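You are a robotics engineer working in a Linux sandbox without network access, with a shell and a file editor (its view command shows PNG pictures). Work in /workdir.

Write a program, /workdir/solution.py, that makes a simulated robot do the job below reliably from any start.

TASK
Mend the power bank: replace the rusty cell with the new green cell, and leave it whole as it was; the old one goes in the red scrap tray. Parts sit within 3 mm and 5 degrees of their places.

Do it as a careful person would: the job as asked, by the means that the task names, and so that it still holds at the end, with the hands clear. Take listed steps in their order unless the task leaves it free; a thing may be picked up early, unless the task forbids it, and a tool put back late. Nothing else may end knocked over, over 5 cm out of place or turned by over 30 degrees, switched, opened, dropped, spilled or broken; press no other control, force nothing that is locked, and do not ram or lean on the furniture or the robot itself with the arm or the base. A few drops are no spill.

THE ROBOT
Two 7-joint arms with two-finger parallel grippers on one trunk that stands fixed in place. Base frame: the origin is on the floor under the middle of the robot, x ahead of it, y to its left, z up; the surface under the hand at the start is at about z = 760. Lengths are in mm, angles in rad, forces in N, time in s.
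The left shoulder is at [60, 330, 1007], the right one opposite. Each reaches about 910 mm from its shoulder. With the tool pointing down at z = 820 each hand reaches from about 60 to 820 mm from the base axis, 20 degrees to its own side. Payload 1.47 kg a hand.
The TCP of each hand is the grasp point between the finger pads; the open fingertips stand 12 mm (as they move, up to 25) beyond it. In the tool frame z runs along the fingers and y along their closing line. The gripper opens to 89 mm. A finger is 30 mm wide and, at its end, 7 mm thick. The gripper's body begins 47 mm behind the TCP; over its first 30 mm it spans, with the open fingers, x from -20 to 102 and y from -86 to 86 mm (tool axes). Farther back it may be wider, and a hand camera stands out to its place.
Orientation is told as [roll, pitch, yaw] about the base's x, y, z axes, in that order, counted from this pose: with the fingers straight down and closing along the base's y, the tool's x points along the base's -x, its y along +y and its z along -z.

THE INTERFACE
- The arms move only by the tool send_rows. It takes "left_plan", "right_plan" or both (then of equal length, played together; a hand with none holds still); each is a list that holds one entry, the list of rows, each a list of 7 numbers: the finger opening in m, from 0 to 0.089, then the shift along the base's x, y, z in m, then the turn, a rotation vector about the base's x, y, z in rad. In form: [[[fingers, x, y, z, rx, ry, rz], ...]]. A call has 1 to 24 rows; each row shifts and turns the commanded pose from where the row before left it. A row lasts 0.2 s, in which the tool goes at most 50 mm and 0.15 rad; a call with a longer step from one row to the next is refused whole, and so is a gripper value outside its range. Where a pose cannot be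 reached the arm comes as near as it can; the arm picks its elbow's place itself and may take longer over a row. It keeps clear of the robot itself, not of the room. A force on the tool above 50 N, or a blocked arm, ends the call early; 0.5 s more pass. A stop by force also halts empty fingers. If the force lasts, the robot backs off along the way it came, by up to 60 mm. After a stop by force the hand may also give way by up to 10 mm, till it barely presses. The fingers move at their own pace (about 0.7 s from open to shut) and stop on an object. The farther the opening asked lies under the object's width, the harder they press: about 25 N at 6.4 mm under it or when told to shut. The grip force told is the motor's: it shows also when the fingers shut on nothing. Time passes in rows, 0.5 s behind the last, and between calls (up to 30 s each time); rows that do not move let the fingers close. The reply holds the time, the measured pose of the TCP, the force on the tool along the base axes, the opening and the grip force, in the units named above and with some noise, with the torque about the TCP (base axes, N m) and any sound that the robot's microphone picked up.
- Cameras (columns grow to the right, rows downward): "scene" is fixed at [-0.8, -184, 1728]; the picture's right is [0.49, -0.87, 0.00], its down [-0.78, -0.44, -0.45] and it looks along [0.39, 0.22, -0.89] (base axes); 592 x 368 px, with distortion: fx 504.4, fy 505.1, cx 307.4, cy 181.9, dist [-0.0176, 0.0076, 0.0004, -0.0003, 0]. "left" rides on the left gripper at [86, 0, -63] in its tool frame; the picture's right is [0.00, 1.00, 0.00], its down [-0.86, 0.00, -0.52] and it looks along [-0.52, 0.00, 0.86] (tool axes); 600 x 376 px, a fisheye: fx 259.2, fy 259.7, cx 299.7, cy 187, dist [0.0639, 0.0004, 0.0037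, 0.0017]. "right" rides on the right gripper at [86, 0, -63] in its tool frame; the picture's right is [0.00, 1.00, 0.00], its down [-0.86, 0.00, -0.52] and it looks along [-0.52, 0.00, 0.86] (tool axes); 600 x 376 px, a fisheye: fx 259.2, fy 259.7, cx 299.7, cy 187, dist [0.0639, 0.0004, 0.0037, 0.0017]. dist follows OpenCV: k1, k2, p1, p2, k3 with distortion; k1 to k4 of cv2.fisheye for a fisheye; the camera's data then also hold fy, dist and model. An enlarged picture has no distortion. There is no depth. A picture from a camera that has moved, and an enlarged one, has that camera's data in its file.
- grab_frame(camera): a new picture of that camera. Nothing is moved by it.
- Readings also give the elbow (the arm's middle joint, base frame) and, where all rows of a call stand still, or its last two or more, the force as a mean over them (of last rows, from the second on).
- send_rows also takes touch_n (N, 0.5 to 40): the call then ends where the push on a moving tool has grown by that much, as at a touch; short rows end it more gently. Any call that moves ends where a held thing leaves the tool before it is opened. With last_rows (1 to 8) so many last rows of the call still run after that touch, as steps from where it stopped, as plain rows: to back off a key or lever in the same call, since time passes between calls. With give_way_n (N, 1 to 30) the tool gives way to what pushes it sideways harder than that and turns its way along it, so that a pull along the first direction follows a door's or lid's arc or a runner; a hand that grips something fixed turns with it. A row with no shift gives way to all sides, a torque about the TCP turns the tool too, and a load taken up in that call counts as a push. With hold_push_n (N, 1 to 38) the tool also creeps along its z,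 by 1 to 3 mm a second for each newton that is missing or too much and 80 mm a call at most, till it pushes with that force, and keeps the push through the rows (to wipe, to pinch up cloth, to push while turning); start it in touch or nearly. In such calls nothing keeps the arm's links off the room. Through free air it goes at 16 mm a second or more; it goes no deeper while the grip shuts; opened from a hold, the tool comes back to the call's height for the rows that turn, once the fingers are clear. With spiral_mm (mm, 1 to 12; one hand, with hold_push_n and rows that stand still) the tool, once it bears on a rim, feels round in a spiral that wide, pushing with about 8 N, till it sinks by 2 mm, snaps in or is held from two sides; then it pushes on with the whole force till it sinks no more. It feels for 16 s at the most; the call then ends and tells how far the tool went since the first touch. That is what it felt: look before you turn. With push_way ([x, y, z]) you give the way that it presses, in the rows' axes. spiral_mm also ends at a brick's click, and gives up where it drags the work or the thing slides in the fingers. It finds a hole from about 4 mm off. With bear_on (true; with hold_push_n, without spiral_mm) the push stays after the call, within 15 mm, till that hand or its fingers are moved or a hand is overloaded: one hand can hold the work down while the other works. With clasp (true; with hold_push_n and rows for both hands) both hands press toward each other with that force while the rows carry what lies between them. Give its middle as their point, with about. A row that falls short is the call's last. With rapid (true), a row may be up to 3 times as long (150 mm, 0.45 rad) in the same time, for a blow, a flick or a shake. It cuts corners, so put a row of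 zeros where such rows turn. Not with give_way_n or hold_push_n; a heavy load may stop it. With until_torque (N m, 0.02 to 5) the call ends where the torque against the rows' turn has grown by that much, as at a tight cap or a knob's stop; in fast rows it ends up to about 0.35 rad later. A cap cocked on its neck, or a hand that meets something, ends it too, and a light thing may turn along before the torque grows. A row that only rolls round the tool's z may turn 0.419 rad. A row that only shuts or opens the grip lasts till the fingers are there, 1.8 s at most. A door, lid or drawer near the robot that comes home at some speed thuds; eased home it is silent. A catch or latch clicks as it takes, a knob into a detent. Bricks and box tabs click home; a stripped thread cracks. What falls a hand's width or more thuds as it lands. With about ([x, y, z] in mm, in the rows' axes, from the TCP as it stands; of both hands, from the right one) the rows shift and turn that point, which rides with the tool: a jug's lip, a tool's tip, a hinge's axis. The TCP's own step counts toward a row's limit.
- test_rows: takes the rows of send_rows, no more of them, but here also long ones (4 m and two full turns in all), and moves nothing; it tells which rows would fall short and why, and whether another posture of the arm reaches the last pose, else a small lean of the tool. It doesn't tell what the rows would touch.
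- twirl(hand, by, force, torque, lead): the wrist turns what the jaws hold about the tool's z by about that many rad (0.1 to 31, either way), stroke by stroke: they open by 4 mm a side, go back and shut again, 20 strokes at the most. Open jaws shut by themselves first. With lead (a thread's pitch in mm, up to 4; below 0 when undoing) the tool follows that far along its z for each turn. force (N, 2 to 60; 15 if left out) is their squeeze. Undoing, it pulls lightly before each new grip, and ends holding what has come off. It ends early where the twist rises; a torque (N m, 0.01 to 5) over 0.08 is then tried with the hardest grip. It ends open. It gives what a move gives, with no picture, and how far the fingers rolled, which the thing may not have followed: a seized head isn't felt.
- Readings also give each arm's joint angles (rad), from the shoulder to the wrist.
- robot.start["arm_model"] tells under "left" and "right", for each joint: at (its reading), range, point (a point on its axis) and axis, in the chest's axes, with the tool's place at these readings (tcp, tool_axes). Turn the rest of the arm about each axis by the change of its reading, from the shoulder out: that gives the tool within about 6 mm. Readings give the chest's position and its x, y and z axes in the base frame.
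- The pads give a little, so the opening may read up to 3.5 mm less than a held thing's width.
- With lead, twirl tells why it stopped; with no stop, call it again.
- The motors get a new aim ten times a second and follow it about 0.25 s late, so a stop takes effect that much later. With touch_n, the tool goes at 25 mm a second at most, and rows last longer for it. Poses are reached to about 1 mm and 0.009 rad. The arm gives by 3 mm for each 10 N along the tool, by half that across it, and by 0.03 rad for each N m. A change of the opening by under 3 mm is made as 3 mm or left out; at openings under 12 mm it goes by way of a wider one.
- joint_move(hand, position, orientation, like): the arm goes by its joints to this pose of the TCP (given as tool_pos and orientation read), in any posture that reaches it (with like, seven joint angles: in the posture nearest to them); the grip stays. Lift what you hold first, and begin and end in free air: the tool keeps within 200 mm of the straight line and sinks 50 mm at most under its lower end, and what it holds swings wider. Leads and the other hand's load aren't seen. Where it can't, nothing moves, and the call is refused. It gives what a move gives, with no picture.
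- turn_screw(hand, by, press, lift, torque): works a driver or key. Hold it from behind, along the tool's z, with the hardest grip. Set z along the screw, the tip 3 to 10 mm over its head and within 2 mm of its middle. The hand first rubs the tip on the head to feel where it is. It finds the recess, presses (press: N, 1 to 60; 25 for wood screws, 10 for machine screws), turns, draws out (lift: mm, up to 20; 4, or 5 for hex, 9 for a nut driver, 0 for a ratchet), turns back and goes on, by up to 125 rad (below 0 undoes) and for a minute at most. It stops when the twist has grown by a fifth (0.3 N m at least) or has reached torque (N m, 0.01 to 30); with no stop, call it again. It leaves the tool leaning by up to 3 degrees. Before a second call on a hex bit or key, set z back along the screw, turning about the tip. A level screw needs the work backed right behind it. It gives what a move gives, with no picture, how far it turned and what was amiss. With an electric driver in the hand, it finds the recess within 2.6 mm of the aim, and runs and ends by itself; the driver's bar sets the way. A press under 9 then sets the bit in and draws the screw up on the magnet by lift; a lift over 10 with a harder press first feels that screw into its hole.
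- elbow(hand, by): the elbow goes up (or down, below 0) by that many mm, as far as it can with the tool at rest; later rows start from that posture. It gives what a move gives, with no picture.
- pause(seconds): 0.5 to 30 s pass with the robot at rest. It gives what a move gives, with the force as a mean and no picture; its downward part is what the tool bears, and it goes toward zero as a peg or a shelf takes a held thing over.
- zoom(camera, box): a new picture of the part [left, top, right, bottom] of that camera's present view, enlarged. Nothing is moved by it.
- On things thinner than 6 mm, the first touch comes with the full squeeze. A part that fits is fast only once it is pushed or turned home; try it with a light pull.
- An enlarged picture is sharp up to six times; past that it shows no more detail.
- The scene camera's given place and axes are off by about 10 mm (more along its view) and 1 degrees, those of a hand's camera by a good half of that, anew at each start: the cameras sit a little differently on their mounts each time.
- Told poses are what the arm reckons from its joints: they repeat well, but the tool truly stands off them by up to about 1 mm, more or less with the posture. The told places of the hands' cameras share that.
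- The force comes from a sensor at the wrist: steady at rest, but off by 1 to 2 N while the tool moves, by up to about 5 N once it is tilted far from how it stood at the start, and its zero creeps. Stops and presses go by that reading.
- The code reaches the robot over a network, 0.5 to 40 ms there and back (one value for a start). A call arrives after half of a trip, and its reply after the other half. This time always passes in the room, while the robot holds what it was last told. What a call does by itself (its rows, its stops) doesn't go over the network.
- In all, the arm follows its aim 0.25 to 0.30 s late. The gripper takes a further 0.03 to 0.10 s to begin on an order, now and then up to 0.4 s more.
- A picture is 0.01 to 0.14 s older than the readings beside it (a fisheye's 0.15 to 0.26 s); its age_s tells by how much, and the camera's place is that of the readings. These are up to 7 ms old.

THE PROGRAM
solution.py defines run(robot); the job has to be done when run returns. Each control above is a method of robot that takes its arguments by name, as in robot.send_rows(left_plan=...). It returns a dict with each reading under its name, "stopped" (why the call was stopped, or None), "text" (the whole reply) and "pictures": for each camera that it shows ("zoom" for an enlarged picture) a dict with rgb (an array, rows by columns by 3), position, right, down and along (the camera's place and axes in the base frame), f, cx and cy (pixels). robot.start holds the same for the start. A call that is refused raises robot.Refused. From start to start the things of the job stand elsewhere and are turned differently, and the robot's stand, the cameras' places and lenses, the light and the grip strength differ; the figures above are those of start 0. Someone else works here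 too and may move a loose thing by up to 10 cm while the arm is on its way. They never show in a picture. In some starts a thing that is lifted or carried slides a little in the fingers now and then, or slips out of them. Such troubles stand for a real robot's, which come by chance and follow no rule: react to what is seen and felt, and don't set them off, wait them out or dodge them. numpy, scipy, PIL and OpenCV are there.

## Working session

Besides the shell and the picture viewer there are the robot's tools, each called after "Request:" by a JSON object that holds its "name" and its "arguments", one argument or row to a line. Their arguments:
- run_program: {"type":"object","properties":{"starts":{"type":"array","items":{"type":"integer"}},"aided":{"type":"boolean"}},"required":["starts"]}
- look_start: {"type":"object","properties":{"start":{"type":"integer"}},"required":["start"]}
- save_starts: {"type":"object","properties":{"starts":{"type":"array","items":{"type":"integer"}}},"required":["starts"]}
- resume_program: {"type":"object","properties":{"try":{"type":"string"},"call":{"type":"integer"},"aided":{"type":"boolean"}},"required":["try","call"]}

Start 0 reads:
time: 0.0
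left_tool_pos: [462.4, -19.0, 1006.0]
left_orientation: [0.0, 0.0, 0.0]
left_force: [0.0, 0.0, 0.0]
left_moment: [0.0, 0.0, 0.0]
left_opening: 88.9
left_grip_force: 0.1
left_joint angles: [0.532, 0.194, 0.202, 1.693, -0.04, 1.258, -2.398]
left_elbow: [146.9, 267.1, 1284.8]
right_tool_pos: [445.1, -461.5, 1001.8]
right_orientation: [0.0, 0.0, 0.0]
right_force: [0.0, 0.0, 0.0]
right_moment: [0.0, 0.0, 0.0]
right_opening: 88.9
right_grip_force: 0.0
right_joint angles: [-1.299, -0.372, 0.853, 2.175, 0.295, 1.23, 2.56]
right_elbow: [78.0, -248.2, 1293.0]
chest position: [0.0, 0.1, 1007.0]
chest axes: [[1.0, 0.0004, 0.0], [-0.0004, 1.0, 0.0], [0.0, 0.0, 1.0]]
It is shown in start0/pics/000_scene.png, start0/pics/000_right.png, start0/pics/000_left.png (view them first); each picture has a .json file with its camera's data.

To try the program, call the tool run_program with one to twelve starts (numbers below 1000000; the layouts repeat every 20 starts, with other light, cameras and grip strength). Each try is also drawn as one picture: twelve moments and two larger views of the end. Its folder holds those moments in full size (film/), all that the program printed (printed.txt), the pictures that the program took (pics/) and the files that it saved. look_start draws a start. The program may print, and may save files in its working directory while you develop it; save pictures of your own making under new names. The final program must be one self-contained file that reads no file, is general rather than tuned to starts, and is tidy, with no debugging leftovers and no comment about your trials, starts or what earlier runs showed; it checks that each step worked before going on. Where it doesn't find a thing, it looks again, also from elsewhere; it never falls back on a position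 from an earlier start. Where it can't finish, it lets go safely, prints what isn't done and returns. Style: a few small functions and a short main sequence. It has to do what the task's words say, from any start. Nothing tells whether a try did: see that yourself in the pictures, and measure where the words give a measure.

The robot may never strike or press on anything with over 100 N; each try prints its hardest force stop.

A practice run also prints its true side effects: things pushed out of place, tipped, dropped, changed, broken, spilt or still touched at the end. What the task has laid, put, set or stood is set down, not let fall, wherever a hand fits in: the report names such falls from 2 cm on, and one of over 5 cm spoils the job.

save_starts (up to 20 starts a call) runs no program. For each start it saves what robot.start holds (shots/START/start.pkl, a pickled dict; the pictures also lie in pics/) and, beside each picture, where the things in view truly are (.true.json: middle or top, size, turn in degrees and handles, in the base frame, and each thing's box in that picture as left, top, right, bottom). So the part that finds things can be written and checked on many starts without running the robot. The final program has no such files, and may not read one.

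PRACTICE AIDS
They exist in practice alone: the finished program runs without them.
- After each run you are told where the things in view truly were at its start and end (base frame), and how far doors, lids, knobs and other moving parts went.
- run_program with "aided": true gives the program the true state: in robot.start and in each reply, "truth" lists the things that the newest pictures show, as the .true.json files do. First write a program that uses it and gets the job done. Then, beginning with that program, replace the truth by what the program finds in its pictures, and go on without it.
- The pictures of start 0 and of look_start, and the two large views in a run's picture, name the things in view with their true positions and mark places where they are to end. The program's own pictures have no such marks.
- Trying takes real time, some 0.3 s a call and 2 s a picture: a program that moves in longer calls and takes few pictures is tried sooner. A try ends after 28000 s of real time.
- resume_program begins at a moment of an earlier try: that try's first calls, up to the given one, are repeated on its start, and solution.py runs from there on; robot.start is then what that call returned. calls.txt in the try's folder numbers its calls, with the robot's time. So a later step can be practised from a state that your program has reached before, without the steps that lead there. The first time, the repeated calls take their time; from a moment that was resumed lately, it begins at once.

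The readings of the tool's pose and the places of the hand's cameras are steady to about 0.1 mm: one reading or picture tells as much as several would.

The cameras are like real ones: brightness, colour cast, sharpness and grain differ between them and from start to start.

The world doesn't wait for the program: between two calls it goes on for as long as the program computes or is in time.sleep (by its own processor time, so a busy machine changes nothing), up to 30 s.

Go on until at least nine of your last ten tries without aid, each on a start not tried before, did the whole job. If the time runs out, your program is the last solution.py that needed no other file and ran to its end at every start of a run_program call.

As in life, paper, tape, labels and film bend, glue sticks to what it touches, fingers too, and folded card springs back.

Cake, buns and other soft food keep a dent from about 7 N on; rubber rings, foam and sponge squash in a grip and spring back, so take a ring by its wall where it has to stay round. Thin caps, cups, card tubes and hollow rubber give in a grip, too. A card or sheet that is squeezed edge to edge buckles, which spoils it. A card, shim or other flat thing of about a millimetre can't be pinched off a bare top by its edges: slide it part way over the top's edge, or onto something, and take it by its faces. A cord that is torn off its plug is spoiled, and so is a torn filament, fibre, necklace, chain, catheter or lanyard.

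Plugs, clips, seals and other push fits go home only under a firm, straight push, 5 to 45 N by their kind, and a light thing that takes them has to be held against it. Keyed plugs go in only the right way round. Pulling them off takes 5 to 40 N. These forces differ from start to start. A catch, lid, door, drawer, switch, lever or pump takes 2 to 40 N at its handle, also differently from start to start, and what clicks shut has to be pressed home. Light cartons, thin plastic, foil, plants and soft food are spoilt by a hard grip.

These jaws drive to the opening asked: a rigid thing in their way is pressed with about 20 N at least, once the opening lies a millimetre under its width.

```bash
cd /workdir; ls -laR . | head -50; cat start0/pics/*.json; nproc; python3 -c "import cv2, scipy, numpy; print(cv2.__version__, scipy.__version__, numpy.__version__)"
```

```text
.:
total 16
drwxr-xr-x  4 agent agent 4096 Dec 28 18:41 .
drwxr-xr-x 22 root  root  4096 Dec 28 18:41 ..
drwxr-xr-x  2 agent agent 4096 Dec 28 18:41 pics
drwxr-xr-x  3 agent agent 4096 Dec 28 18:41 start0

./pics:
total 8
drwxr-xr-x 2 agent agent 4096 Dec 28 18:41 .
drwxr-xr-x 4 agent agent 4096 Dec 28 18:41 ..

./start0:
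total 12
drwxr-xr-x 3 agent agent 4096 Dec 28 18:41 .
drwxr-xr-x 4 agent agent 4096 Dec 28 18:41 ..
drwxr-xr-x 2 agent agent 4096 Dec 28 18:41 pics

./start0/pics:
total 980
drwxr-xr-x 2 agent agent   4096 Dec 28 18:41 .
drwxr-xr-x 3 agent agent   4096 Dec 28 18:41 ..
-rw-r--r-- 1 agent agent    268 Jan  1  1970 000_left.json
-rw-r--r-- 1 agent agent 323558 Jan  1  1970 000_left.png
-rw-r--r-- 1 agent agent    268 Jan  1  1970 000_right.json
-rw-r--r-- 1 agent agent 319456 Jan  1  1970 000_right.png
-rw-r--r-- 1 agent agent    273 Jan  1  1970 000_scene.json
-rw-r--r-- 1 agent agent 336883 Jan  1  1970 000_scene.png
{"position": [376.2, -19.1, 1069.2], "right": [-0.0008, 1.0, 0.0002], "down": [0.8561, 0.0006, 0.5168], "along": [0.5168, 0.0005, -0.8561], "f": 259.2, "cx": 299.7, "cy": 187.0, "fy": 259.7, "dist": [0.0639, 0.0004, 0.0037, 0.0017], "model": "fisheye", "age_s": 0.222}{"position": [358.7, -462.4, 1064.3], "right": [-0.001, 1.0, 0.0001], "down": [0.8557, 0.0008, 0.5175], "along": [0.5175, 0.0007, -0.8557], "f": 259.2, "cx": 299.7, "cy": 187.0, "fy": 259.7, "dist": [0.0639, 0.0004, 0.0037, 0.0017], "model": "fisheye", "age_s": 0.171}{"position": [-0.8, -184.0, 1728.0], "right": [0.4893, -0.8721, 0.0], "down": [-0.78, -0.4375, -0.4475], "along": [0.3902, 0.2189, -0.8943], "f": 504.4, "cx": 307.4, "cy": 181.9, "fy": 505.1, "dist": [-0.0176, 0.0076, 0.0004, -0.0003, 0], "model": "radial", "age_s": 0.114}2
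4.12.0 1.16.1 2.3.5
```

View /workdir/start0/pics/000_scene.png

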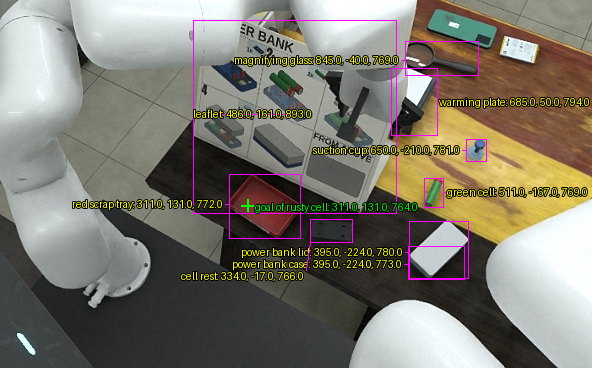

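View /workdir/start0/pics/000_right.png

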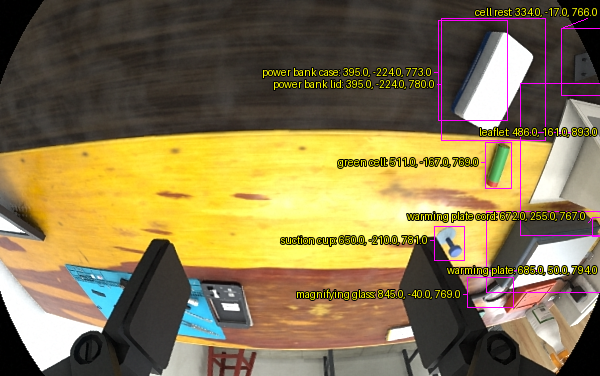

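View /workdir/start0/pics/000_left.png

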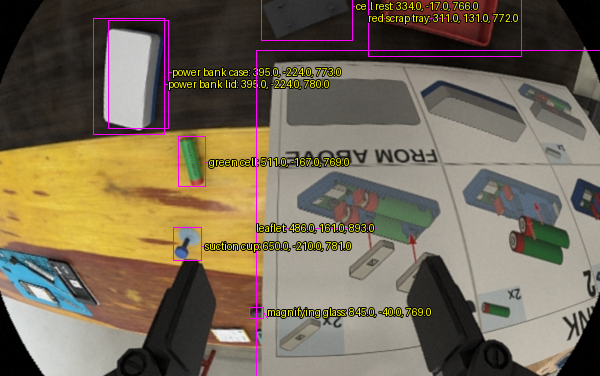

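Request:
{"name": "save_starts", "arguments": {
  "starts": [0,1,2,3,4,5,6,7,8,9,10,11,12,13,14,15,16,17,18,19]
}}

```text
shots/0: start.pkl, pics/000_scene.true.json, pics/000_right.true.json, pics/000_left.true.json
shots/1: start.pkl, pics/000_scene.true.json, pics/000_right.true.json, pics/000_left.true.json
shots/2: start.pkl, pics/000_scene.true.json, pics/000_right.true.json, pics/000_left.true.json
shots/3: start.pkl, pics/000_scene.true.json, pics/000_right.true.json, pics/000_left.true.json
shots/4: start.pkl, pics/000_scene.true.json, pics/000_right.true.json, pics/000_left.true.json
shots/5: start.pkl, pics/000_scene.true.json, pics/000_right.true.json, pics/000_left.true.json
shots/6: start.pkl, pics/000_scene.true.json, pics/000_right.true.json, pics/000_left.true.json
shots/7: start.pkl, pics/000_scene.true.json, pics/000_right.true.json, pics/000_left.true.json
shots/8: start.pkl, pics/000_scene.true.json, pics/000_right.true.json, pics/000_left.true.json
shots/9: start.pkl, pics/000_scene.true.json, pics/000_right.true.json, pics/000_left.true.json
shots/10: start.pkl, pics/000_scene.true.json, pics/000_right.true.json, pics/000_left.true.json
shots/11: start.pkl, pics/000_scene.true.json, pics/000_right.true.json, pics/000_left.true.json
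shots/12: start.pkl, pics/000_scene.true.json, pics/000_right.true.json, pics/000_left.true.json
shots/13: start.pkl, pics/000_scene.true.json, pics/000_right.true.json, pics/000_left.true.json
shots/14: start.pkl, pics/000_scene.true.json, pics/000_right.true.json, pics/000_left.true.json
shots/15: start.pkl, pics/000_scene.true.json, pics/000_right.true.json, pics/000_left.true.json
shots/16: start.pkl, pics/000_scene.true.json, pics/000_right.true.json, pics/000_left.true.json
shots/17: start.pkl, pics/000_scene.true.json, pics/000_right.true.json, pics/000_left.true.json
shots/18: start.pkl, pics/000_scene.true.json, pics/000_right.true.json, pics/000_left.true.json
shots/19: start.pkl, pics/000_scene.true.json, pics/000_right.true.json, pics/000_left.true.json
```

```bash
cd /workdir; ls shots shots/0 shots/0/pics; cat shots/0/pics/*scene*.true.json; python3 -c "
import pickle
d=pickle.load(open('shots/0/start.pkl','rb'))
for k,v in d.items():
    if k=='pictures':
        for c,p in v.items(): print(c,{a:(b if a!='rgb' else b.shape) for a,b in p.items()})
    else: print(k,v)
"
```

```text
shots:
0
1
10
11
12
13
14
15
16
17
18
19
2
3
4
5
6
7
8
9

shots/0:
pics
start.pkl

shots/0/pics:
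000_left.json
000_left.png
000_left.true.json
000_right.json
000_right.png
000_right.true.json
000_scene.json
000_scene.png
000_scene.true.json
{"time_s": 0.0, "things": [{"name": "power bank case", "centre": [395.0, -224.0, 773.0], "size": [112.0, 58.0, 26.0], "yaw": -19.0, "tilt": 0, "foot_top_z": [760.0, 787.0], "box": [408, 246, 464, 279]}, {"name": "green cell", "centre": [511.0, -167.0, 769.0], "size": [64.0, 18.0, 18.0], "yaw": 2.0, "tilt": 0, "foot_top_z": [760.0, 778.0], "box": [424, 178, 443, 207]}, {"name": "power bank lid", "centre": [395.0, -224.0, 780.0], "size": [112.0, 58.0, 21.0], "yaw": -19.0, "tilt": 0, "foot_top_z": [770.0, 791.0], "box": [409, 221, 468, 278]}, {"name": "red scrap tray", "top": [311.0, 131.0, 764.0], "size": [124.0, 79.0], "yaw": -95.0}, {"name": "leaflet", "centre": [486.0, 161.0, 893.0], "size": [420.0, 193.0, 265.0], "yaw": -89.0, "tilt": 0, "foot_top_z": [760.0, 1025.0], "box": [193, 20, 396, 213]}, {"name": "cell rest", "centre": [334.0, -17.0, 766.0], "size": [84.0, 40.0, 12.0], "yaw": -68.0, "tilt": 0, "foot_top_z": [760.0, 772.0], "box": [310, 219, 352, 242]}, {"name": "warming plate", "centre": [685.0, 50.0, 794.0], "size": [230.0, 136.0, 68.0], "yaw": 90.0, "tilt": 0, "foot_top_z": [760.0, 828.0], "box": [391, 68, 437, 135]}, {"name": "red scrap tray", "centre": [311.0, 131.0, 772.0], "size": [130.0, 85.0, 24.0], "yaw": -95.0, "tilt": 0, "foot_top_z": [760.0, 784.0], "box": [229, 174, 300, 238]}, {"name": "suction cup", "centre": [650.0, -210.0, 781.0], "size": [38.0, 38.0, 42.0], "yaw": 90.0, "tilt": 0, "foot_top_z": [760.0, 802.0], "box": [466, 139, 486, 161]}, {"name": "warming plate cord", "centre": [672.0, 255.0, 767.0], "corners": [[678.0, 335.0, 774.0], [685.0, 165.0, 780.0], [685.0, 165.0, 780.0], [678.0, 335.0, 767.0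]], "top_z": 788.0}, {"name": "magnifying glass", "centre": [845.0, -40.0, 769.0], "size": [190.0, 83.0, 18.0], "yaw": 98.0, "tilt": 0, "foot_top_z": [760.0, 778.0], "handles": [[852.0, -87.0, 769.0]], "box": [405, 41, 478, 75]}]}stopped None
text time: 0.0
left_tool_pos: [462.4, -19.0, 1006.0]
left_orientation: [0.0, 0.0, 0.0]
left_force: [0.0, 0.0, 0.0]
left_moment: [0.0, 0.0, 0.0]
left_opening: 88.9
left_grip_force: 0.1
left_joint angles: [0.532, 0.194, 0.202, 1.693, -0.04, 1.258, -2.398]
left_elbow: [146.9, 267.1, 1284.8]
right_tool_pos: [445.1, -461.5, 1001.8]
right_orientation: [0.0, 0.0, 0.0]
right_force: [0.0, 0.0, 0.0]
right_moment: [0.0, 0.0, 0.0]
right_opening: 88.9
right_grip_force: 0.0
right_joint angles: [-1.299, -0.372, 0.853, 2.175, 0.295, 1.23, 2.56]
right_elbow: [78.0, -248.2, 1293.0]
chest position: [0.0, 0.1, 1007.0]
chest axes: [[1.0, 0.0004, 0.0], [-0.0004, 1.0, 0.0], [0.0, 0.0, 1.0]]
time 0.0
left_tool_pos [462.4, -19.0, 1006.0]
left_orientation [0.0, 0.0, 0.0]
left_force [0.0, 0.0, 0.0]
left_moment [0.0, 0.0, 0.0]
left_opening 88.9
left_grip_force 0.1
left_joint angles [0.532, 0.194, 0.202, 1.693, -0.04, 1.258, -2.398]
left_elbow [146.9, 267.1, 1284.8]
right_tool_pos [445.1, -461.5, 1001.8]
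right_orientation [0.0, 0.0, 0.0]
right_force [0.0, 0.0, 0.0]
right_moment [0.0, 0.0, 0.0]
right_opening 88.9
right_grip_force 0.0
right_joint angles [-1.299, -0.372, 0.853, 2.175, 0.295, 1.23, 2.56]
right_elbow [78.0, -248.2, 1293.0]
chest position [0.0, 0.1, 1007.0]
chest axes [[1.0, 0.0004, 0.0], [-0.0004, 1.0, 0.0], [0.0, 0.0, 1.0]]
scene {'position': array([-8.000e-01, -1.840e+02,  1.728e+03]), 'right': array([ 0.4893, -0.8721,  0.    ]), 'down': array([-0.78  , -0.4375, -0.4475]), 'along': array([ 0.3902,  0.2189, -0.8943]), 'f': 504.4, 'cx': 307.4, 'cy': 181.9, 'fy': 505.1, 'dist': array([-0.0176,  0.0076,  0.0004, -0.0003,  0.    ]), 'model': 'radial', 'age_s': 0.114, 'rgb': (368, 592, 3)}
right {'position': array([ 358.7, -462.4, 1064.3]), 'right': array([-1.e-03,  1.e+00,  1.e-04]), 'down': array([8.557e-01, 8.000e-04, 5.175e-01]), 'along': array([ 5.175e-01,  7.000e-04, -8.557e-01]), 'f': 259.2, 'cx': 299.7, 'cy': 187.0, 'fy': 259.7, 'dist': array([0.0639, 0.0004, 0.0037, 0.0017]), 'model': 'fisheye', 'age_s': 0.171, 'rgb': (376, 600, 3)}
left {'position': array([ 376.2,  -19.1, 1069.2]), 'right': array([-8.e-04,  1.e+00,  2.e-04]), 'down': array([8.561e-01, 6.000e-04, 5.168e-01]), 'along': array([ 5.168e-01,  5.000e-04, -8.561e-01]), 'f': 259.2, 'cx': 299.7, 'cy': 187.0, 'fy': 259.7, 'dist': array([0.0639, 0.0004, 0.0037, 0.0017]), 'model': 'fisheye', 'age_s': 0.222, 'rgb': (376, 600, 3)}
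arm_model {'left': {'at': [0.53215, 0.19391, 0.20228, 1.69367, -0.04049, 1.25803, -2.39826], 'range': [[-3.05433, 3.05433], [-2.02458, 2.05949], [-3.05433, 3.05433], [-0.05236, 3.15905], [-3.05433, 3.05433], [-1.65806, 3.10669], [-3.05433, 3.05433]], 'point': [[60.0, 330.0, 0.0], [60.0, 330.0, 0.0], [108.6, 301.4, 287.5], [146.8, 266.7, 277.6], [406.4, 32.3, 245.9], [406.4, 32.3, 245.9], [462.3, -19.1, 149.0]], 'axis': [[0.0, 0.0, -1.0], [0.5075, 0.8617, 0.0], [-0.166, 0.0978, -0.9813], [0.6669, 0.7441, -0.0387], [-0.7006, 0.6439, 0.3076], [0.6767, 0.7363, -0.0002], [0.0, 0.0002, 1.0]], 'slides': [False, False, False, False, False, False, False], 'tcp': [462.4, -19.2, -0.8], 'tool_axes': [[-1.0, -0.0001, 0.0], [-0.0001, 1.0, -0.0002], [0.0, -0.0002, -1.0]]}, 'right': {'at': [-1.29887, -0.3721, 0.85329, 2.17485, 0.29479, 1.23133, 2.56005], 'range': [[-3.05433, 3.05433], [-2.02458, 2.05949], [-3.05433, 3.05433], [-0.05236, 3.15905], [-3.05433, 3.05433], [-1.65806, 3.10669], [-3.05433, 3.05433]], 'point': [[60.0, -330.0, 0.0], [60.0, -330.0, 0.0], [31.4, -227.4, 273.0], [78.1, -247.8, 285.5], [381.1, -419.9, 241.6], [381.1, -419.9, 241.6], [444.6, -461.6, 144.6]], 'axis': [[0.0, 0.0, 1.0], [0.9633, 0.2686, 0.0], [-0.0976, 0.3501, 0.9316], [0.4448, 0.8527, -0.2739], [0.7882, -0.5179, -0.3324], [0.5492, 0.8357, 0.0002], [0.0006, -0.0002, -1.0]], 'slides': [False, False, False, False, False, False, False], 'tcp': [444.7, -461.6, -5.2], 'tool_axes': [[-1.0, -0.0002, -0.0006], [-0.0002, 1.0, -0.0002], [0.0006, -0.0002, -1.0]]}}
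```

```bash
cd /workdir; cat > tab.py <<'E'
import json,pickle
for s in range(20):
    T={}
    for c in ['scene','left','right']:
        for t in json.load(open(f'shots/{s}/pics/000_{c}.true.json'))['things']:
            if 'centre' in t: T.setdefault(t['name'],t)
    d=pickle.load(open(f'shots/{s}/start.pkl','rb'))
    print(s,d['left_tool_pos'],d['right_tool_pos'],d['scene']['position'])
    for n,t in sorted(T.items()): print('    ',n,t['centre'],t.get('size'),t.get('yaw'))
E
python3 tab.py; python3 -c "
import pickle,numpy as np
from PIL import Image
for k in range(2):
  ims=[pickle.load(open(f'shots/{s}/start.pkl','rb'))['scene']['rgb'] for s in range(k*10,k*10+10)]
  ims+= [ims[0]*0]*2
  Image.fromarray(np.vstack([np.hstack(ims[i*3:i*3+3]) for i in range(4)])).save(f'pics/scenes{k}.png')
"
```

```text
Traceback (most recent call last):
  File "/workdir/tab.py", line 8, in <module>
    print(s,d['left_tool_pos'],d['right_tool_pos'],d['scene']['position'])
                                                   ~^^^^^^^^^
KeyError: 'scene'
Traceback (most recent call last):
  File "<string>", line 5, in <module>
    ims=[pickle.load(open(f'shots/{s}/start.pkl','rb'))['scene']['rgb'] for s in range(k*10,k*10+10)]
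         ~~~~~~~~~~~~~~~~~~~~~~~~~~~~~~~~~~~~~~~~~~~~~~^^^^^^^^^
KeyError: 'scene'
```

View /workdir/pics/scenes0.png

```text
The path /workdir/pics/scenes0.png does not exist. Please provide a valid path.
```

View /workdir/pics/scenes1.png

```text
The path /workdir/pics/scenes1.png does not exist. Please provide a valid path.
```

```bash
cd /workdir; sed -i "s/d\['scene'\]/d['pictures']['scene']/" tab.py; python3 tab.py; python3 -c "
import pickle,numpy as np
from PIL import Image
for k in range(2):
  ims=[pickle.load(open(f'shots/{s}/start.pkl','rb'))['pictures']['scene']['rgb'] for s in range(k*10,k*10+10)]
  ims+= [ims[0]*0]*2
  Image.fromarray(np.vstack([np.hstack(ims[i*3:i*3+3]) for i in range(4)])).save(f'pics/scenes{k}.png')
"
```

```text
0 [462.4, -19.0, 1006.0] [445.1, -461.5, 1001.8] [-8.000e-01 -1.840e+02  1.728e+03]
     cell rest [334.0, -17.0, 766.0] [84.0, 40.0, 12.0] -68.0
     green cell [511.0, -167.0, 769.0] [64.0, 18.0, 18.0] 2.0
     leaflet [486.0, 161.0, 893.0] [420.0, 193.0, 265.0] -89.0
     magnifying glass [845.0, -40.0, 769.0] [190.0, 83.0, 18.0] 98.0
     power bank case [395.0, -224.0, 773.0] [112.0, 58.0, 26.0] -19.0
     power bank lid [395.0, -224.0, 780.0] [112.0, 58.0, 21.0] -19.0
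     red scrap tray [311.0, 131.0, 772.0] [130.0, 85.0, 24.0] -95.0
     suction cup [650.0, -210.0, 781.0] [38.0, 38.0, 42.0] 90.0
     warming plate [685.0, 50.0, 794.0] [230.0, 136.0, 68.0] 90.0
     warming plate cord [672.0, 255.0, 767.0] None None
1 [387.7, 56.8, 1060.8] [463.9, -304.5, 1025.3] [ -33.2 -381.8 1573.3]
     cell rest [363.0, 57.0, 766.0] [84.0, 40.0, 12.0] -83.0
     green cell [416.0, -38.0, 769.0] [64.0, 18.0, 18.0] -133.0
     leaflet [537.0, 265.0, 893.0] [420.0, 193.0, 265.0] -90.0
     power bank case [448.0, -148.0, 773.0] [112.0, 58.0, 26.0] -114.0
     power bank lid [448.0, -148.0, 780.0] [112.0, 58.0, 21.0] -114.0
     red scrap tray [367.0, 242.0, 772.0] [130.0, 85.0, 24.0] -95.0
     suction cup [700.0, -110.0, 781.0] [38.0, 38.0, 42.0] 90.0
     warming plate [735.0, 150.0, 794.0] [230.0, 136.0, 68.0] 90.0
2 [388.0, 57.3, 1078.8] [475.1, -306.8, 1017.1] [ 137.7  720.1 1339.7]
     cell rest [457.0, -8.0, 766.0] [84.0, 40.0, 12.0] -98.0
     green cell [572.0, -263.0, 769.0] [64.0, 18.0, 18.0] -76.0
     leaflet [604.0, 190.0, 893.0] [420.0, 193.0, 265.0] -90.0
     power bank case [462.0, -157.0, 773.0] [112.0, 58.0, 26.0] -93.0
     power bank lid [462.0, -157.0, 780.0] [112.0, 58.0, 21.0] -93.0
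     red scrap tray [414.0, 172.0, 772.0] [130.0, 85.0, 24.0] -78.0
     suction cup [750.0, -160.0, 781.0] [38.0, 38.0, 42.0] 90.0
3 [461.9, -36.1, 1012.1] [428.4, -476.5, 1006.5] [   8.6    3.7 1723.7]
     cell rest [335.0, -69.0, 766.0] [84.0, 40.0, 12.0] -103.0
     green cell [272.0, -99.0, 769.0] [64.0, 18.0, 18.0] -128.0
     leaflet [484.0, 90.0, 893.0] [420.0, 193.0, 265.0] -90.0
     power bank case [375.0, -283.0, 773.0] [112.0, 58.0, 26.0] -42.0
     power bank lid [375.0, -283.0, 780.0] [112.0, 58.0, 21.0] -42.0
     red scrap tray [327.0, 80.0, 772.0] [130.0, 85.0, 24.0] -90.0
     suction cup [650.0, -260.0, 781.0] [38.0, 38.0, 42.0] 90.0
     warming plate [685.0, 0.0, 794.0] [230.0, 136.0, 68.0] 90.0
     warming plate cord [672.0, 205.0, 767.0] None None
     warming plate plug [680.0, 293.0, 818.0] [36.0, 40.0, 43.0] 0.0
4 [424.8, 183.5, 1009.8] [560.6, -327.8, 1024.0] [ -64.4 -614.8 1756. ]
     cell rest [448.0, 118.0, 766.0] [84.0, 40.0, 12.0] -105.0
     green cell [694.0, -102.0, 769.0] [64.0, 18.0, 18.0] -147.0
     leaflet [644.0, 233.0, 893.0] [420.0, 193.0, 265.0] -89.0
     power bank case [513.0, -93.0, 773.0] [112.0, 58.0, 26.0] -108.0
     power bank lid [513.0, -93.0, 780.0] [112.0, 58.0, 21.0] -108.0
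     red scrap tray [477.0, 269.0, 772.0] [130.0, 85.0, 24.0] -93.0
     suction cup [800.0, -110.0, 781.0] [38.0, 38.0, 42.0] 90.0
5 [518.0, -1.6, 1017.6] [438.7, -466.8, 1012.8] [ 154.   627.9 1340.6]
     cell rest [375.0, -56.0, 766.0] [84.0, 40.0, 12.0] -55.0
     green cell [418.0, -257.0, 769.0] [64.0, 18.0, 18.0] -131.0
     leaflet [552.0, 138.0, 893.0] [420.0, 193.0, 265.0] -91.0
     magnifying glass [895.0, -40.0, 769.0] [190.0, 83.0, 18.0] 98.0
     power bank case [553.0, -263.0, 773.0] [112.0, 58.0, 26.0] -42.0
     power bank lid [553.0, -263.0, 780.0] [112.0, 58.0, 21.0] -42.0
     red scrap tray [356.0, 139.0, 772.0] [130.0, 85.0, 24.0] -86.0
     suction cup [700.0, -210.0, 781.0] [38.0, 38.0, 42.0] 90.0
     warming plate [735.0, 50.0, 794.0] [230.0, 136.0, 68.0] 90.0
     warming plate cord [722.0, 255.0, 767.0] None None
     warming plate plug [730.0, 343.0, 818.0] [36.0, 40.0, 43.0] 0.0
6 [461.5, 35.5, 1023.5] [437.7, -370.3, 1067.1] [-229.4 -836.6 1579.8]
     cell rest [369.0, 18.0, 766.0] [84.0, 40.0, 12.0] -121.0
     green cell [389.0, -94.0, 769.0] [64.0, 18.0, 18.0] 59.0
     leaflet [540.0, 178.0, 893.0] [420.0, 193.0, 265.0] -89.0
     power bank case [493.0, -204.0, 773.0] [112.0, 58.0, 26.0] -68.0
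     power bank lid [493.0, -204.0, 780.0] [112.0, 58.0, 21.0] -68.0
     red scrap tray [363.0, 255.0, 772.0] [130.0, 85.0, 24.0] -82.0
     suction cup [700.0, -110.0, 781.0] [38.0, 38.0, 42.0] 90.0
     warming plate [735.0, 150.0, 794.0] [230.0, 136.0, 68.0] 90.0
7 [454.5, 86.5, 1023.9] [412.7, -331.7, 1029.2] [ 157.1  645.  1327.1]
     cell rest [420.0, -9.0, 766.0] [84.0, 40.0, 12.0] -102.0
     green cell [566.0, -229.0, 769.0] [64.0, 18.0, 18.0] -112.0
     leaflet [584.0, 151.0, 893.0] [420.0, 193.0, 265.0] -90.0
     power bank case [423.0, -142.0, 773.0] [112.0, 58.0, 26.0] -143.0
     power bank lid [423.0, -142.0, 780.0] [112.0, 58.0, 21.0] -143.0
     red scrap tray [412.0, 166.0, 772.0] [130.0, 85.0, 24.0] -101.0
     suction cup [750.0, -210.0, 781.0] [38.0, 38.0, 42.0] 90.0
     warming plate [785.0, 50.0, 794.0] [230.0, 136.0, 68.0] 90.0
     warming plate cord [772.0, 255.0, 767.0] None None
8 [462.6, 6.9, 1016.2] [375.1, -270.7, 1093.2] [  93.9  -47.8 1678.8]
     cell rest [439.0, -23.0, 766.0] [84.0, 40.0, 12.0] -81.0
     green cell [457.0, -116.0, 769.0] [64.0, 18.0, 18.0] -29.0
     leaflet [645.0, 109.0, 893.0] [420.0, 193.0, 265.0] -89.0
     power bank case [533.0, -227.0, 773.0] [112.0, 58.0, 26.0] -81.0
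     power bank lid [533.0, -227.0, 780.0] [112.0, 58.0, 21.0] -81.0
     red scrap tray [454.0, 129.0, 772.0] [130.0, 85.0, 24.0] -90.0
     warming plate [835.0, 50.0, 794.0] [230.0, 136.0, 68.0] 90.0
9 [388.2, -51.3, 1102.1] [449.1, -465.5, 1037.5] [   3.6 -687.  1451. ]
     cell rest [339.0, -74.0, 766.0] [84.0, 40.0, 12.0] -114.0
     green cell [518.0, -328.0, 769.0] [64.0, 18.0, 18.0] 44.0
     leaflet [495.0, 111.0, 893.0] [420.0, 193.0, 265.0] -88.0
     power bank case [327.0, -242.0, 773.0] [112.0, 58.0, 26.0] -88.0
     power bank lid [327.0, -242.0, 780.0] [112.0, 58.0, 21.0] -88.0
     red scrap tray [324.0, 89.0, 772.0] [130.0, 85.0, 24.0] -87.0
     suction cup [650.0, -260.0, 781.0] [38.0, 38.0, 42.0] 90.0
     warming plate [685.0, 0.0, 794.0] [230.0, 136.0, 68.0] 90.0
10 [461.8, 37.8, 997.6] [500.9, -325.6, 1002.9] [ 153.3  716.8 1371. ]
     cell rest [406.0, 85.0, 766.0] [84.0, 40.0, 12.0] -91.0
     green cell [496.0, -37.0, 769.0] [64.0, 18.0, 18.0] -85.0
     leaflet [594.0, 251.0, 893.0] [420.0, 193.0, 265.0] -88.0
     power bank case [557.0, -206.0, 773.0] [112.0, 58.0, 26.0] -77.0
     power bank lid [557.0, -206.0, 780.0] [112.0, 58.0, 21.0] -77.0
     red scrap tray [411.0, 262.0, 772.0] [130.0, 85.0, 24.0] -99.0
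     suction cup [750.0, -110.0, 781.0] [38.0, 38.0, 42.0] 90.0
     warming plate [785.0, 150.0, 794.0] [230.0, 136.0, 68.0] 90.0
11 [380.5, 92.1, 1080.3] [408.7, -214.9, 1039.5] [ -99.2  690.5 1194.7]
     cell rest [392.0, 17.0, 766.0] [84.0, 40.0, 12.0] -105.0
     green cell [336.0, -68.0, 769.0] [64.0, 18.0, 18.0] -6.0
     leaflet [554.0, 190.0, 893.0] [420.0, 193.0, 265.0] -90.0
     power bank case [561.0, -136.0, 773.0] [112.0, 58.0, 26.0] -135.0
     power bank lid [561.0, -136.0, 780.0] [112.0, 58.0, 21.0] -135.0
     red scrap tray [370.0, 181.0, 772.0] [130.0, 85.0, 24.0] -92.0
     suction cup [700.0, -160.0, 781.0] [38.0, 38.0, 42.0] 90.0
12 [462.9, -4.3, 1085.2] [430.1, -475.2, 1033.4] [  49.  -159.1 1743.9]
     cell rest [436.0, -55.0, 766.0] [84.0, 40.0, 12.0] -112.0
     green cell [502.0, -164.0, 769.0] [64.0, 18.0, 18.0] -61.0
     leaflet [591.0, 144.0, 893.0] [420.0, 193.0, 265.0] -92.0
     power bank case [506.0, -261.0, 773.0] [112.0, 58.0, 26.0] -1.0
     power bank lid [506.0, -261.0, 780.0] [112.0, 58.0, 21.0] -1.0
     red scrap tray [413.0, 139.0, 772.0] [130.0, 85.0, 24.0] -99.0
     warming plate [785.0, 50.0, 794.0] [230.0, 136.0, 68.0] 90.0
13 [462.0, 25.6, 1057.1] [450.8, -456.0, 1025.6] [  77.7  657.8 1372. ]
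     cell rest [387.0, 58.0, 766.0] [84.0, 40.0, 12.0] -112.0
     green cell [384.0, -55.0, 769.0] [64.0, 18.0, 18.0] -167.0
     leaflet [543.0, 197.0, 893.0] [420.0, 193.0, 265.0] -88.0
     power bank case [470.0, -209.0, 773.0] [112.0, 58.0, 26.0] -170.0
     power bank lid [470.0, -209.0, 780.0] [112.0, 58.0, 21.0] -170.0
     red scrap tray [372.0, 217.0, 772.0] [130.0, 85.0, 24.0] -83.0
     suction cup [700.0, -160.0, 781.0] [38.0, 38.0, 42.0] 90.0
     warming plate [735.0, 100.0, 794.0] [230.0, 136.0, 68.0] 90.0
14 [423.6, 186.3, 1038.4] [383.0, -80.0, 1079.5] [ 102.   827.8 1315.5]
     cell rest [414.0, 112.0, 766.0] [84.0, 40.0, 12.0] -87.0
     green cell [323.0, 194.0, 769.0] [64.0, 18.0, 18.0] -42.0
     leaflet [554.0, 290.0, 893.0] [420.0, 193.0, 265.0] -90.0
     power bank case [423.0, -14.0, 773.0] [112.0, 58.0, 26.0] -33.0
     power bank lid [423.0, -14.0, 780.0] [112.0, 58.0, 21.0] -33.0
     red scrap tray [375.0, 313.0, 772.0] [130.0, 85.0, 24.0] -100.0
     suction cup [700.0, -60.0, 781.0] [38.0, 38.0, 42.0] 90.0
     warming plate [735.0, 200.0, 794.0] [230.0, 136.0, 68.0] 90.0
15 [390.9, 27.5, 1096.9] [473.8, -431.1, 995.9] [-204.8 1128.5 1842.2]
     cell rest [361.0, -6.0, 766.0] [84.0, 40.0, 12.0] -103.0
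     green cell [499.0, -138.0, 769.0] [64.0, 18.0, 18.0] 25.0
     leaflet [504.0, 140.0, 893.0] [420.0, 193.0, 265.0] -90.0
     power bank case [346.0, -157.0, 773.0] [112.0, 58.0, 26.0] -65.0
     power bank lid [346.0, -157.0, 780.0] [112.0, 58.0, 21.0] -65.0
     red scrap tray [326.0, 145.0, 772.0] [130.0, 85.0, 24.0] -83.0
     suction cup [650.0, -210.0, 781.0] [38.0, 38.0, 42.0] 90.0
     warming plate [685.0, 50.0, 794.0] [230.0, 136.0, 68.0] 90.0
16 [387.4, 57.7, 1052.9] [484.5, -438.3, 1032.3] [   8.1 -731.2 1335.3]
     cell rest [409.0, -53.0, 766.0] [84.0, 40.0, 12.0] -93.0
     green cell [378.0, -166.0, 769.0] [64.0, 18.0, 18.0] 98.0
     leaflet [552.0, 103.0, 893.0] [420.0, 193.0, 265.0] -90.0
     power bank case [531.0, -208.0, 773.0] [112.0, 58.0, 26.0] -78.0
     power bank lid [531.0, -208.0, 780.0] [112.0, 58.0, 21.0] -78.0
     red scrap tray [371.0, 86.0, 772.0] [130.0, 85.0, 24.0] -109.0
     suction cup [700.0, -260.0, 781.0] [38.0, 38.0, 42.0] 90.0
     warming plate [735.0, 0.0, 794.0] [230.0, 136.0, 68.0] 90.0
17 [461.5, -34.6, 1015.6] [338.4, -439.5, 999.0] [ 993.1 -618.3 1432.8]
     cell rest [343.0, -63.0, 766.0] [84.0, 40.0, 12.0] -106.0
     green cell [372.0, -242.0, 769.0] [64.0, 18.0, 18.0] -15.0
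     leaflet [504.0, 90.0, 893.0] [420.0, 193.0, 265.0] -90.0
     power bank case [546.0, -312.0, 773.0] [112.0, 58.0, 26.0] -150.0
     power bank lid [546.0, -312.0, 780.0] [112.0, 58.0, 21.0] -150.0
     red scrap tray [325.0, 79.0, 772.0] [130.0, 85.0, 24.0] -77.0
     suction cup [650.0, -260.0, 781.0] [38.0, 38.0, 42.0] 90.0
     warming plate [685.0, 0.0, 794.0] [230.0, 136.0, 68.0] 90.0
     warming plate cord [672.0, 205.0, 767.0] None None
     warming plate heat dial [764.0, 77.0, 788.0] None None
     warming plate plug [680.0, 293.0, 818.0] [36.0, 40.0, 43.0] 0.0
     warming plate power key [755.0, -80.0, 793.0] None None
18 [439.4, 146.3, 1040.5] [434.7, -158.8, 996.2] [  54.6  631.3 1413.5]
     cell rest [481.0, 40.0, 766.0] [84.0, 40.0, 12.0] -112.0
     green cell [497.0, 122.0, 769.0] [64.0, 18.0, 18.0] 143.0
     leaflet [654.0, 240.0, 893.0] [420.0, 193.0, 265.0] -90.0
     power bank case [599.0, -92.0, 773.0] [112.0, 58.0, 26.0] -89.0
     power bank lid [599.0, -92.0, 780.0] [112.0, 58.0, 21.0] -89.0
     red scrap tray [487.0, 275.0, 772.0] [130.0, 85.0, 24.0] -101.0
     suction cup [800.0, -110.0, 781.0] [38.0, 38.0, 42.0] 90.0
19 [373.5, 117.6, 1083.3] [420.7, -192.1, 1044.4] [ 159.2  641.5 1515.5]
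     cell rest [465.0, 48.0, 766.0] [84.0, 40.0, 12.0] -106.0
     green cell [452.0, 140.0, 769.0] [64.0, 18.0, 18.0] -14.0
     leaflet [638.0, 290.0, 893.0] [420.0, 193.0, 265.0] -91.0
     power bank case [581.0, -99.0, 773.0] [112.0, 58.0, 26.0] -75.0
     power bank lid [581.0, -99.0, 780.0] [112.0, 58.0, 21.0] -75.0
     red scrap tray [463.0, 226.0, 772.0] [130.0, 85.0, 24.0] -82.0
```

View /workdir/pics/scenes0.png

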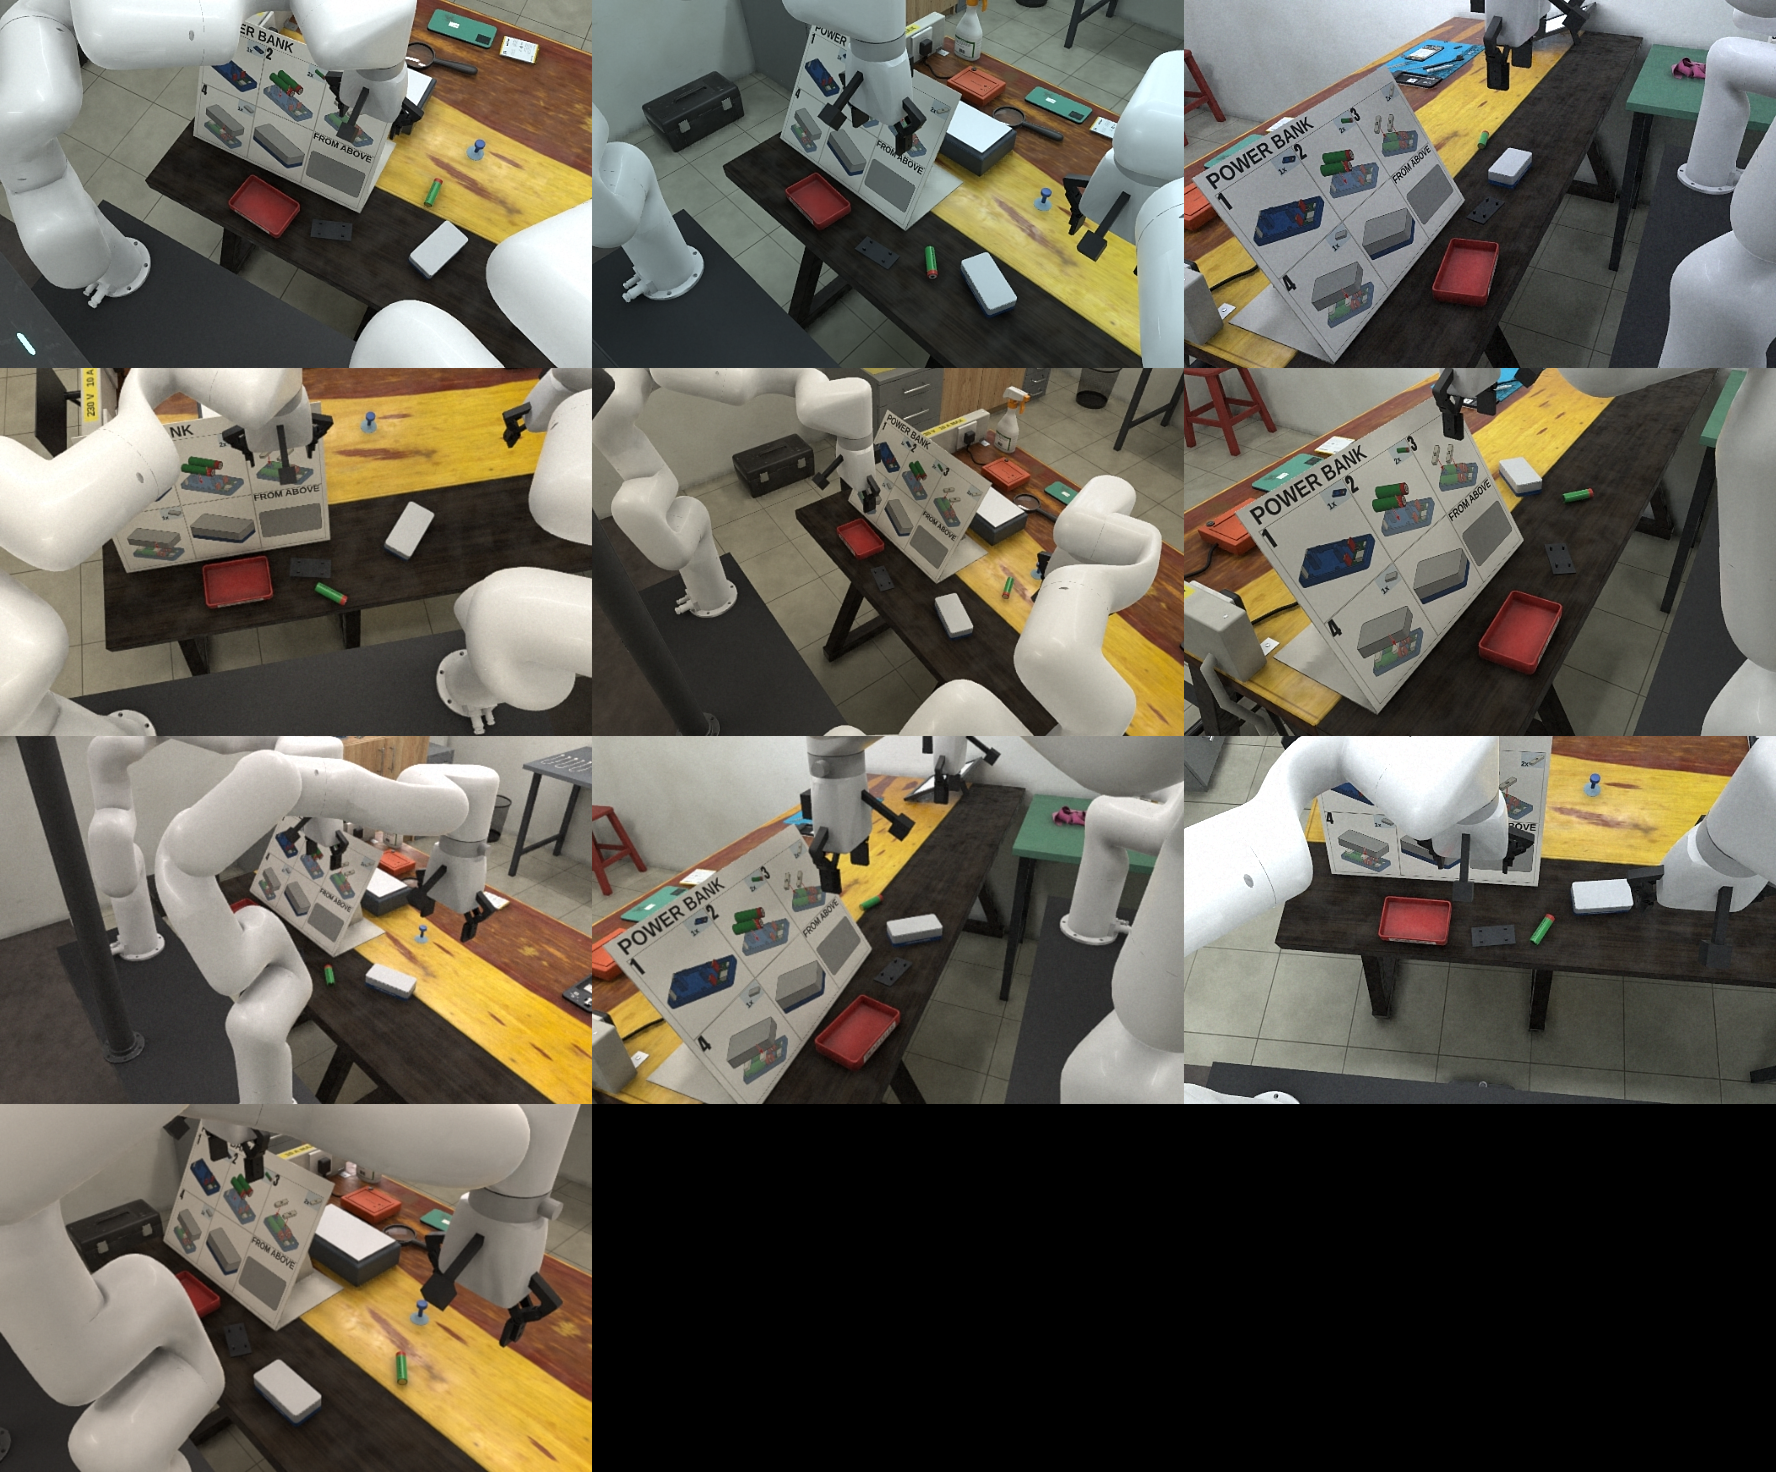

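View /workdir/pics/scenes1.png

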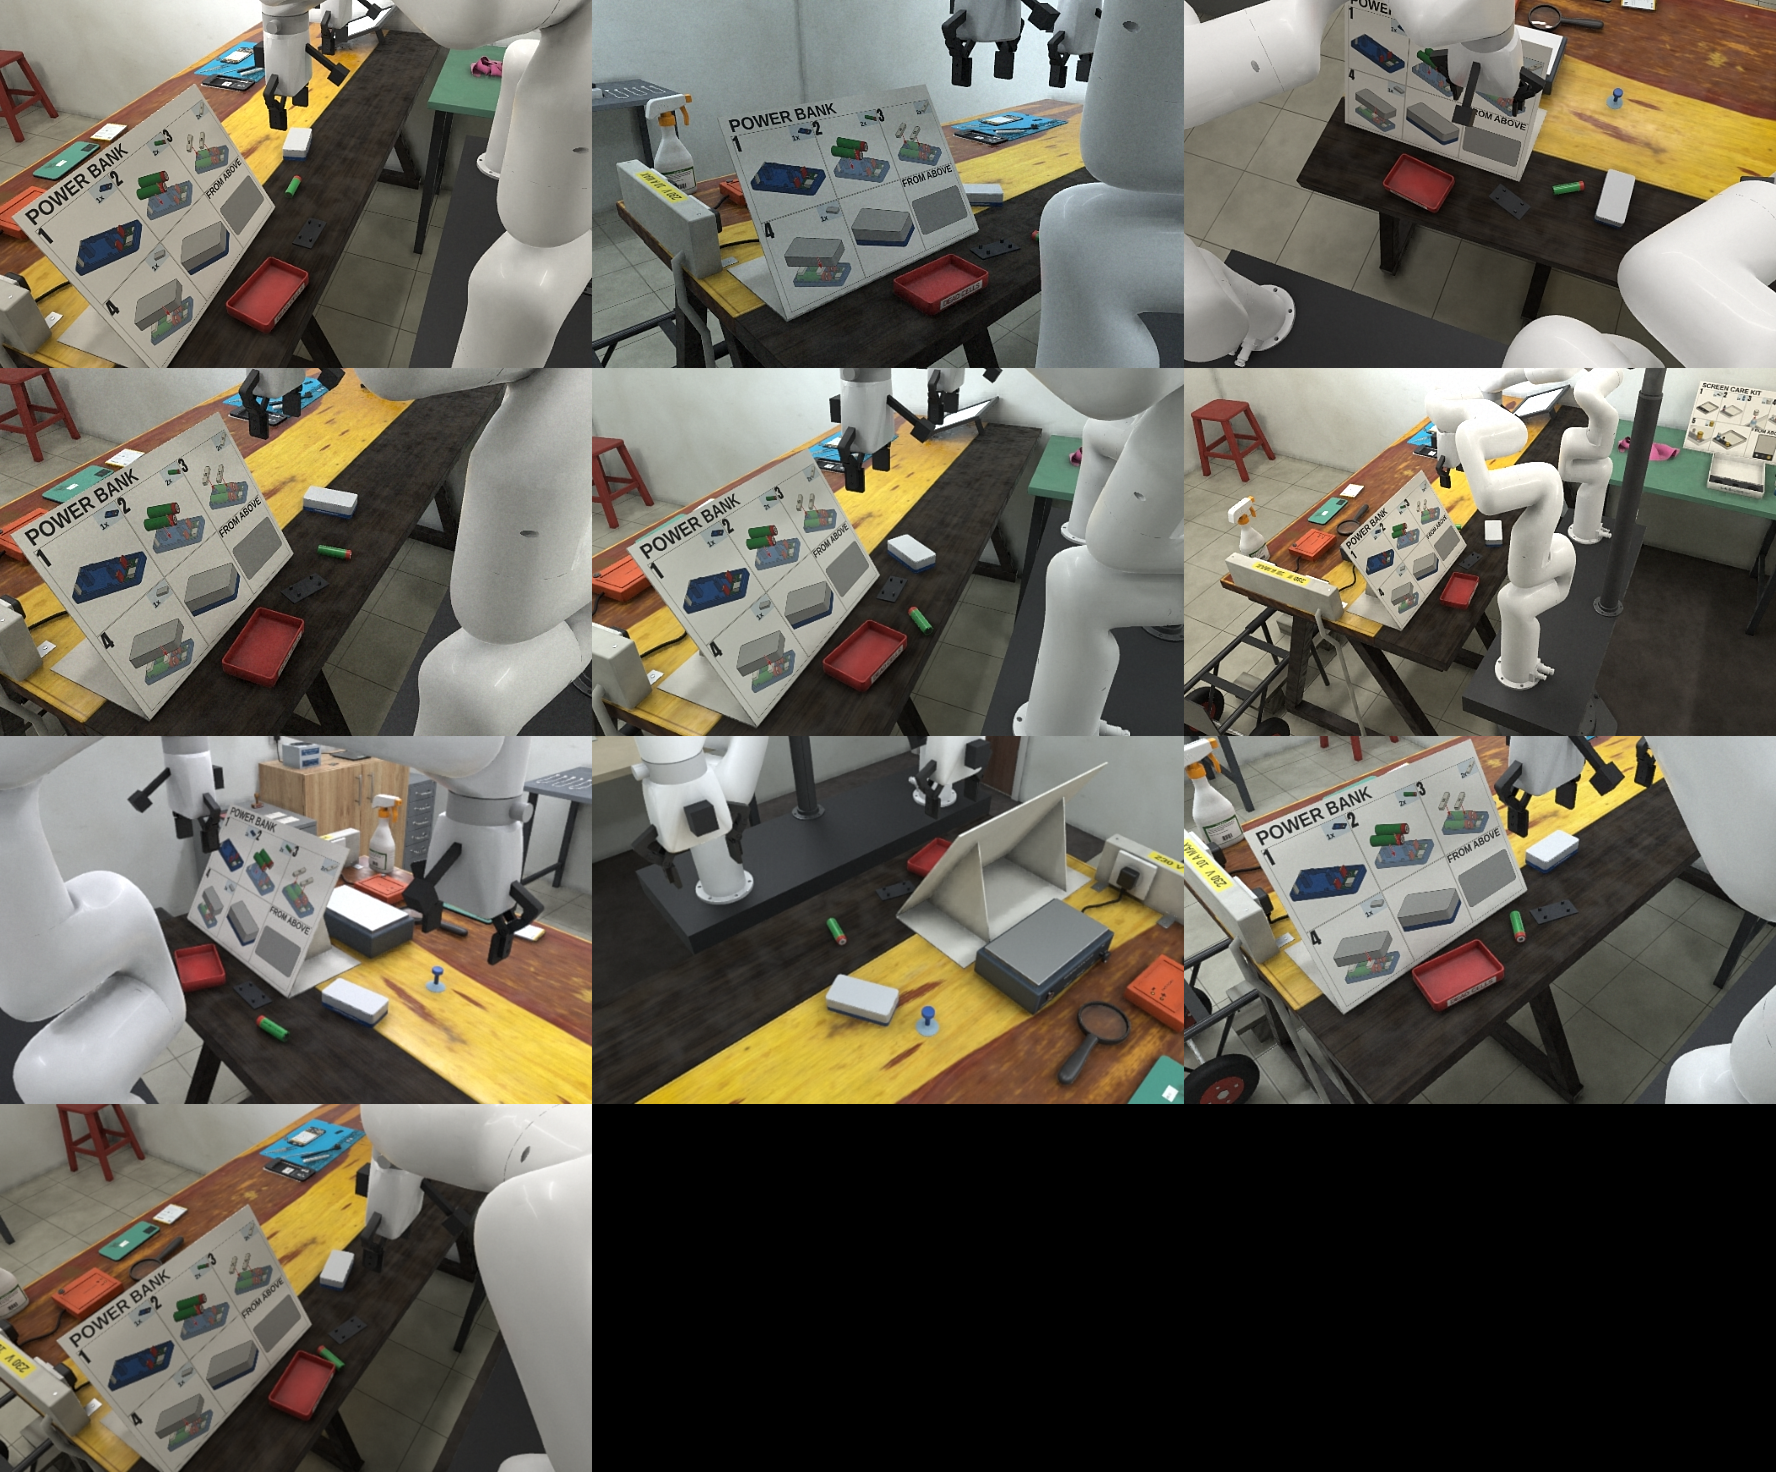

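```bash
cd /workdir; cat > solution.py <<'E'
def run(robot):
    print(robot.start.get('truth'))
    for b in [(85,95,195,175),(160,65,260,150),(235,30,325,120),(110,180,215,260),(195,130,290,210),(260,95,340,170),(330,85,410,140),(320,155,400,215)]:
        r=robot.zoom(camera='scene',box=list(b))
        print(r['text'], {k:v for k,v in r['pictures']['zoom'].items() if k!='rgb'}, r['pictures']['zoom']['rgb'].shape)
E
```

```text
(no output)
```

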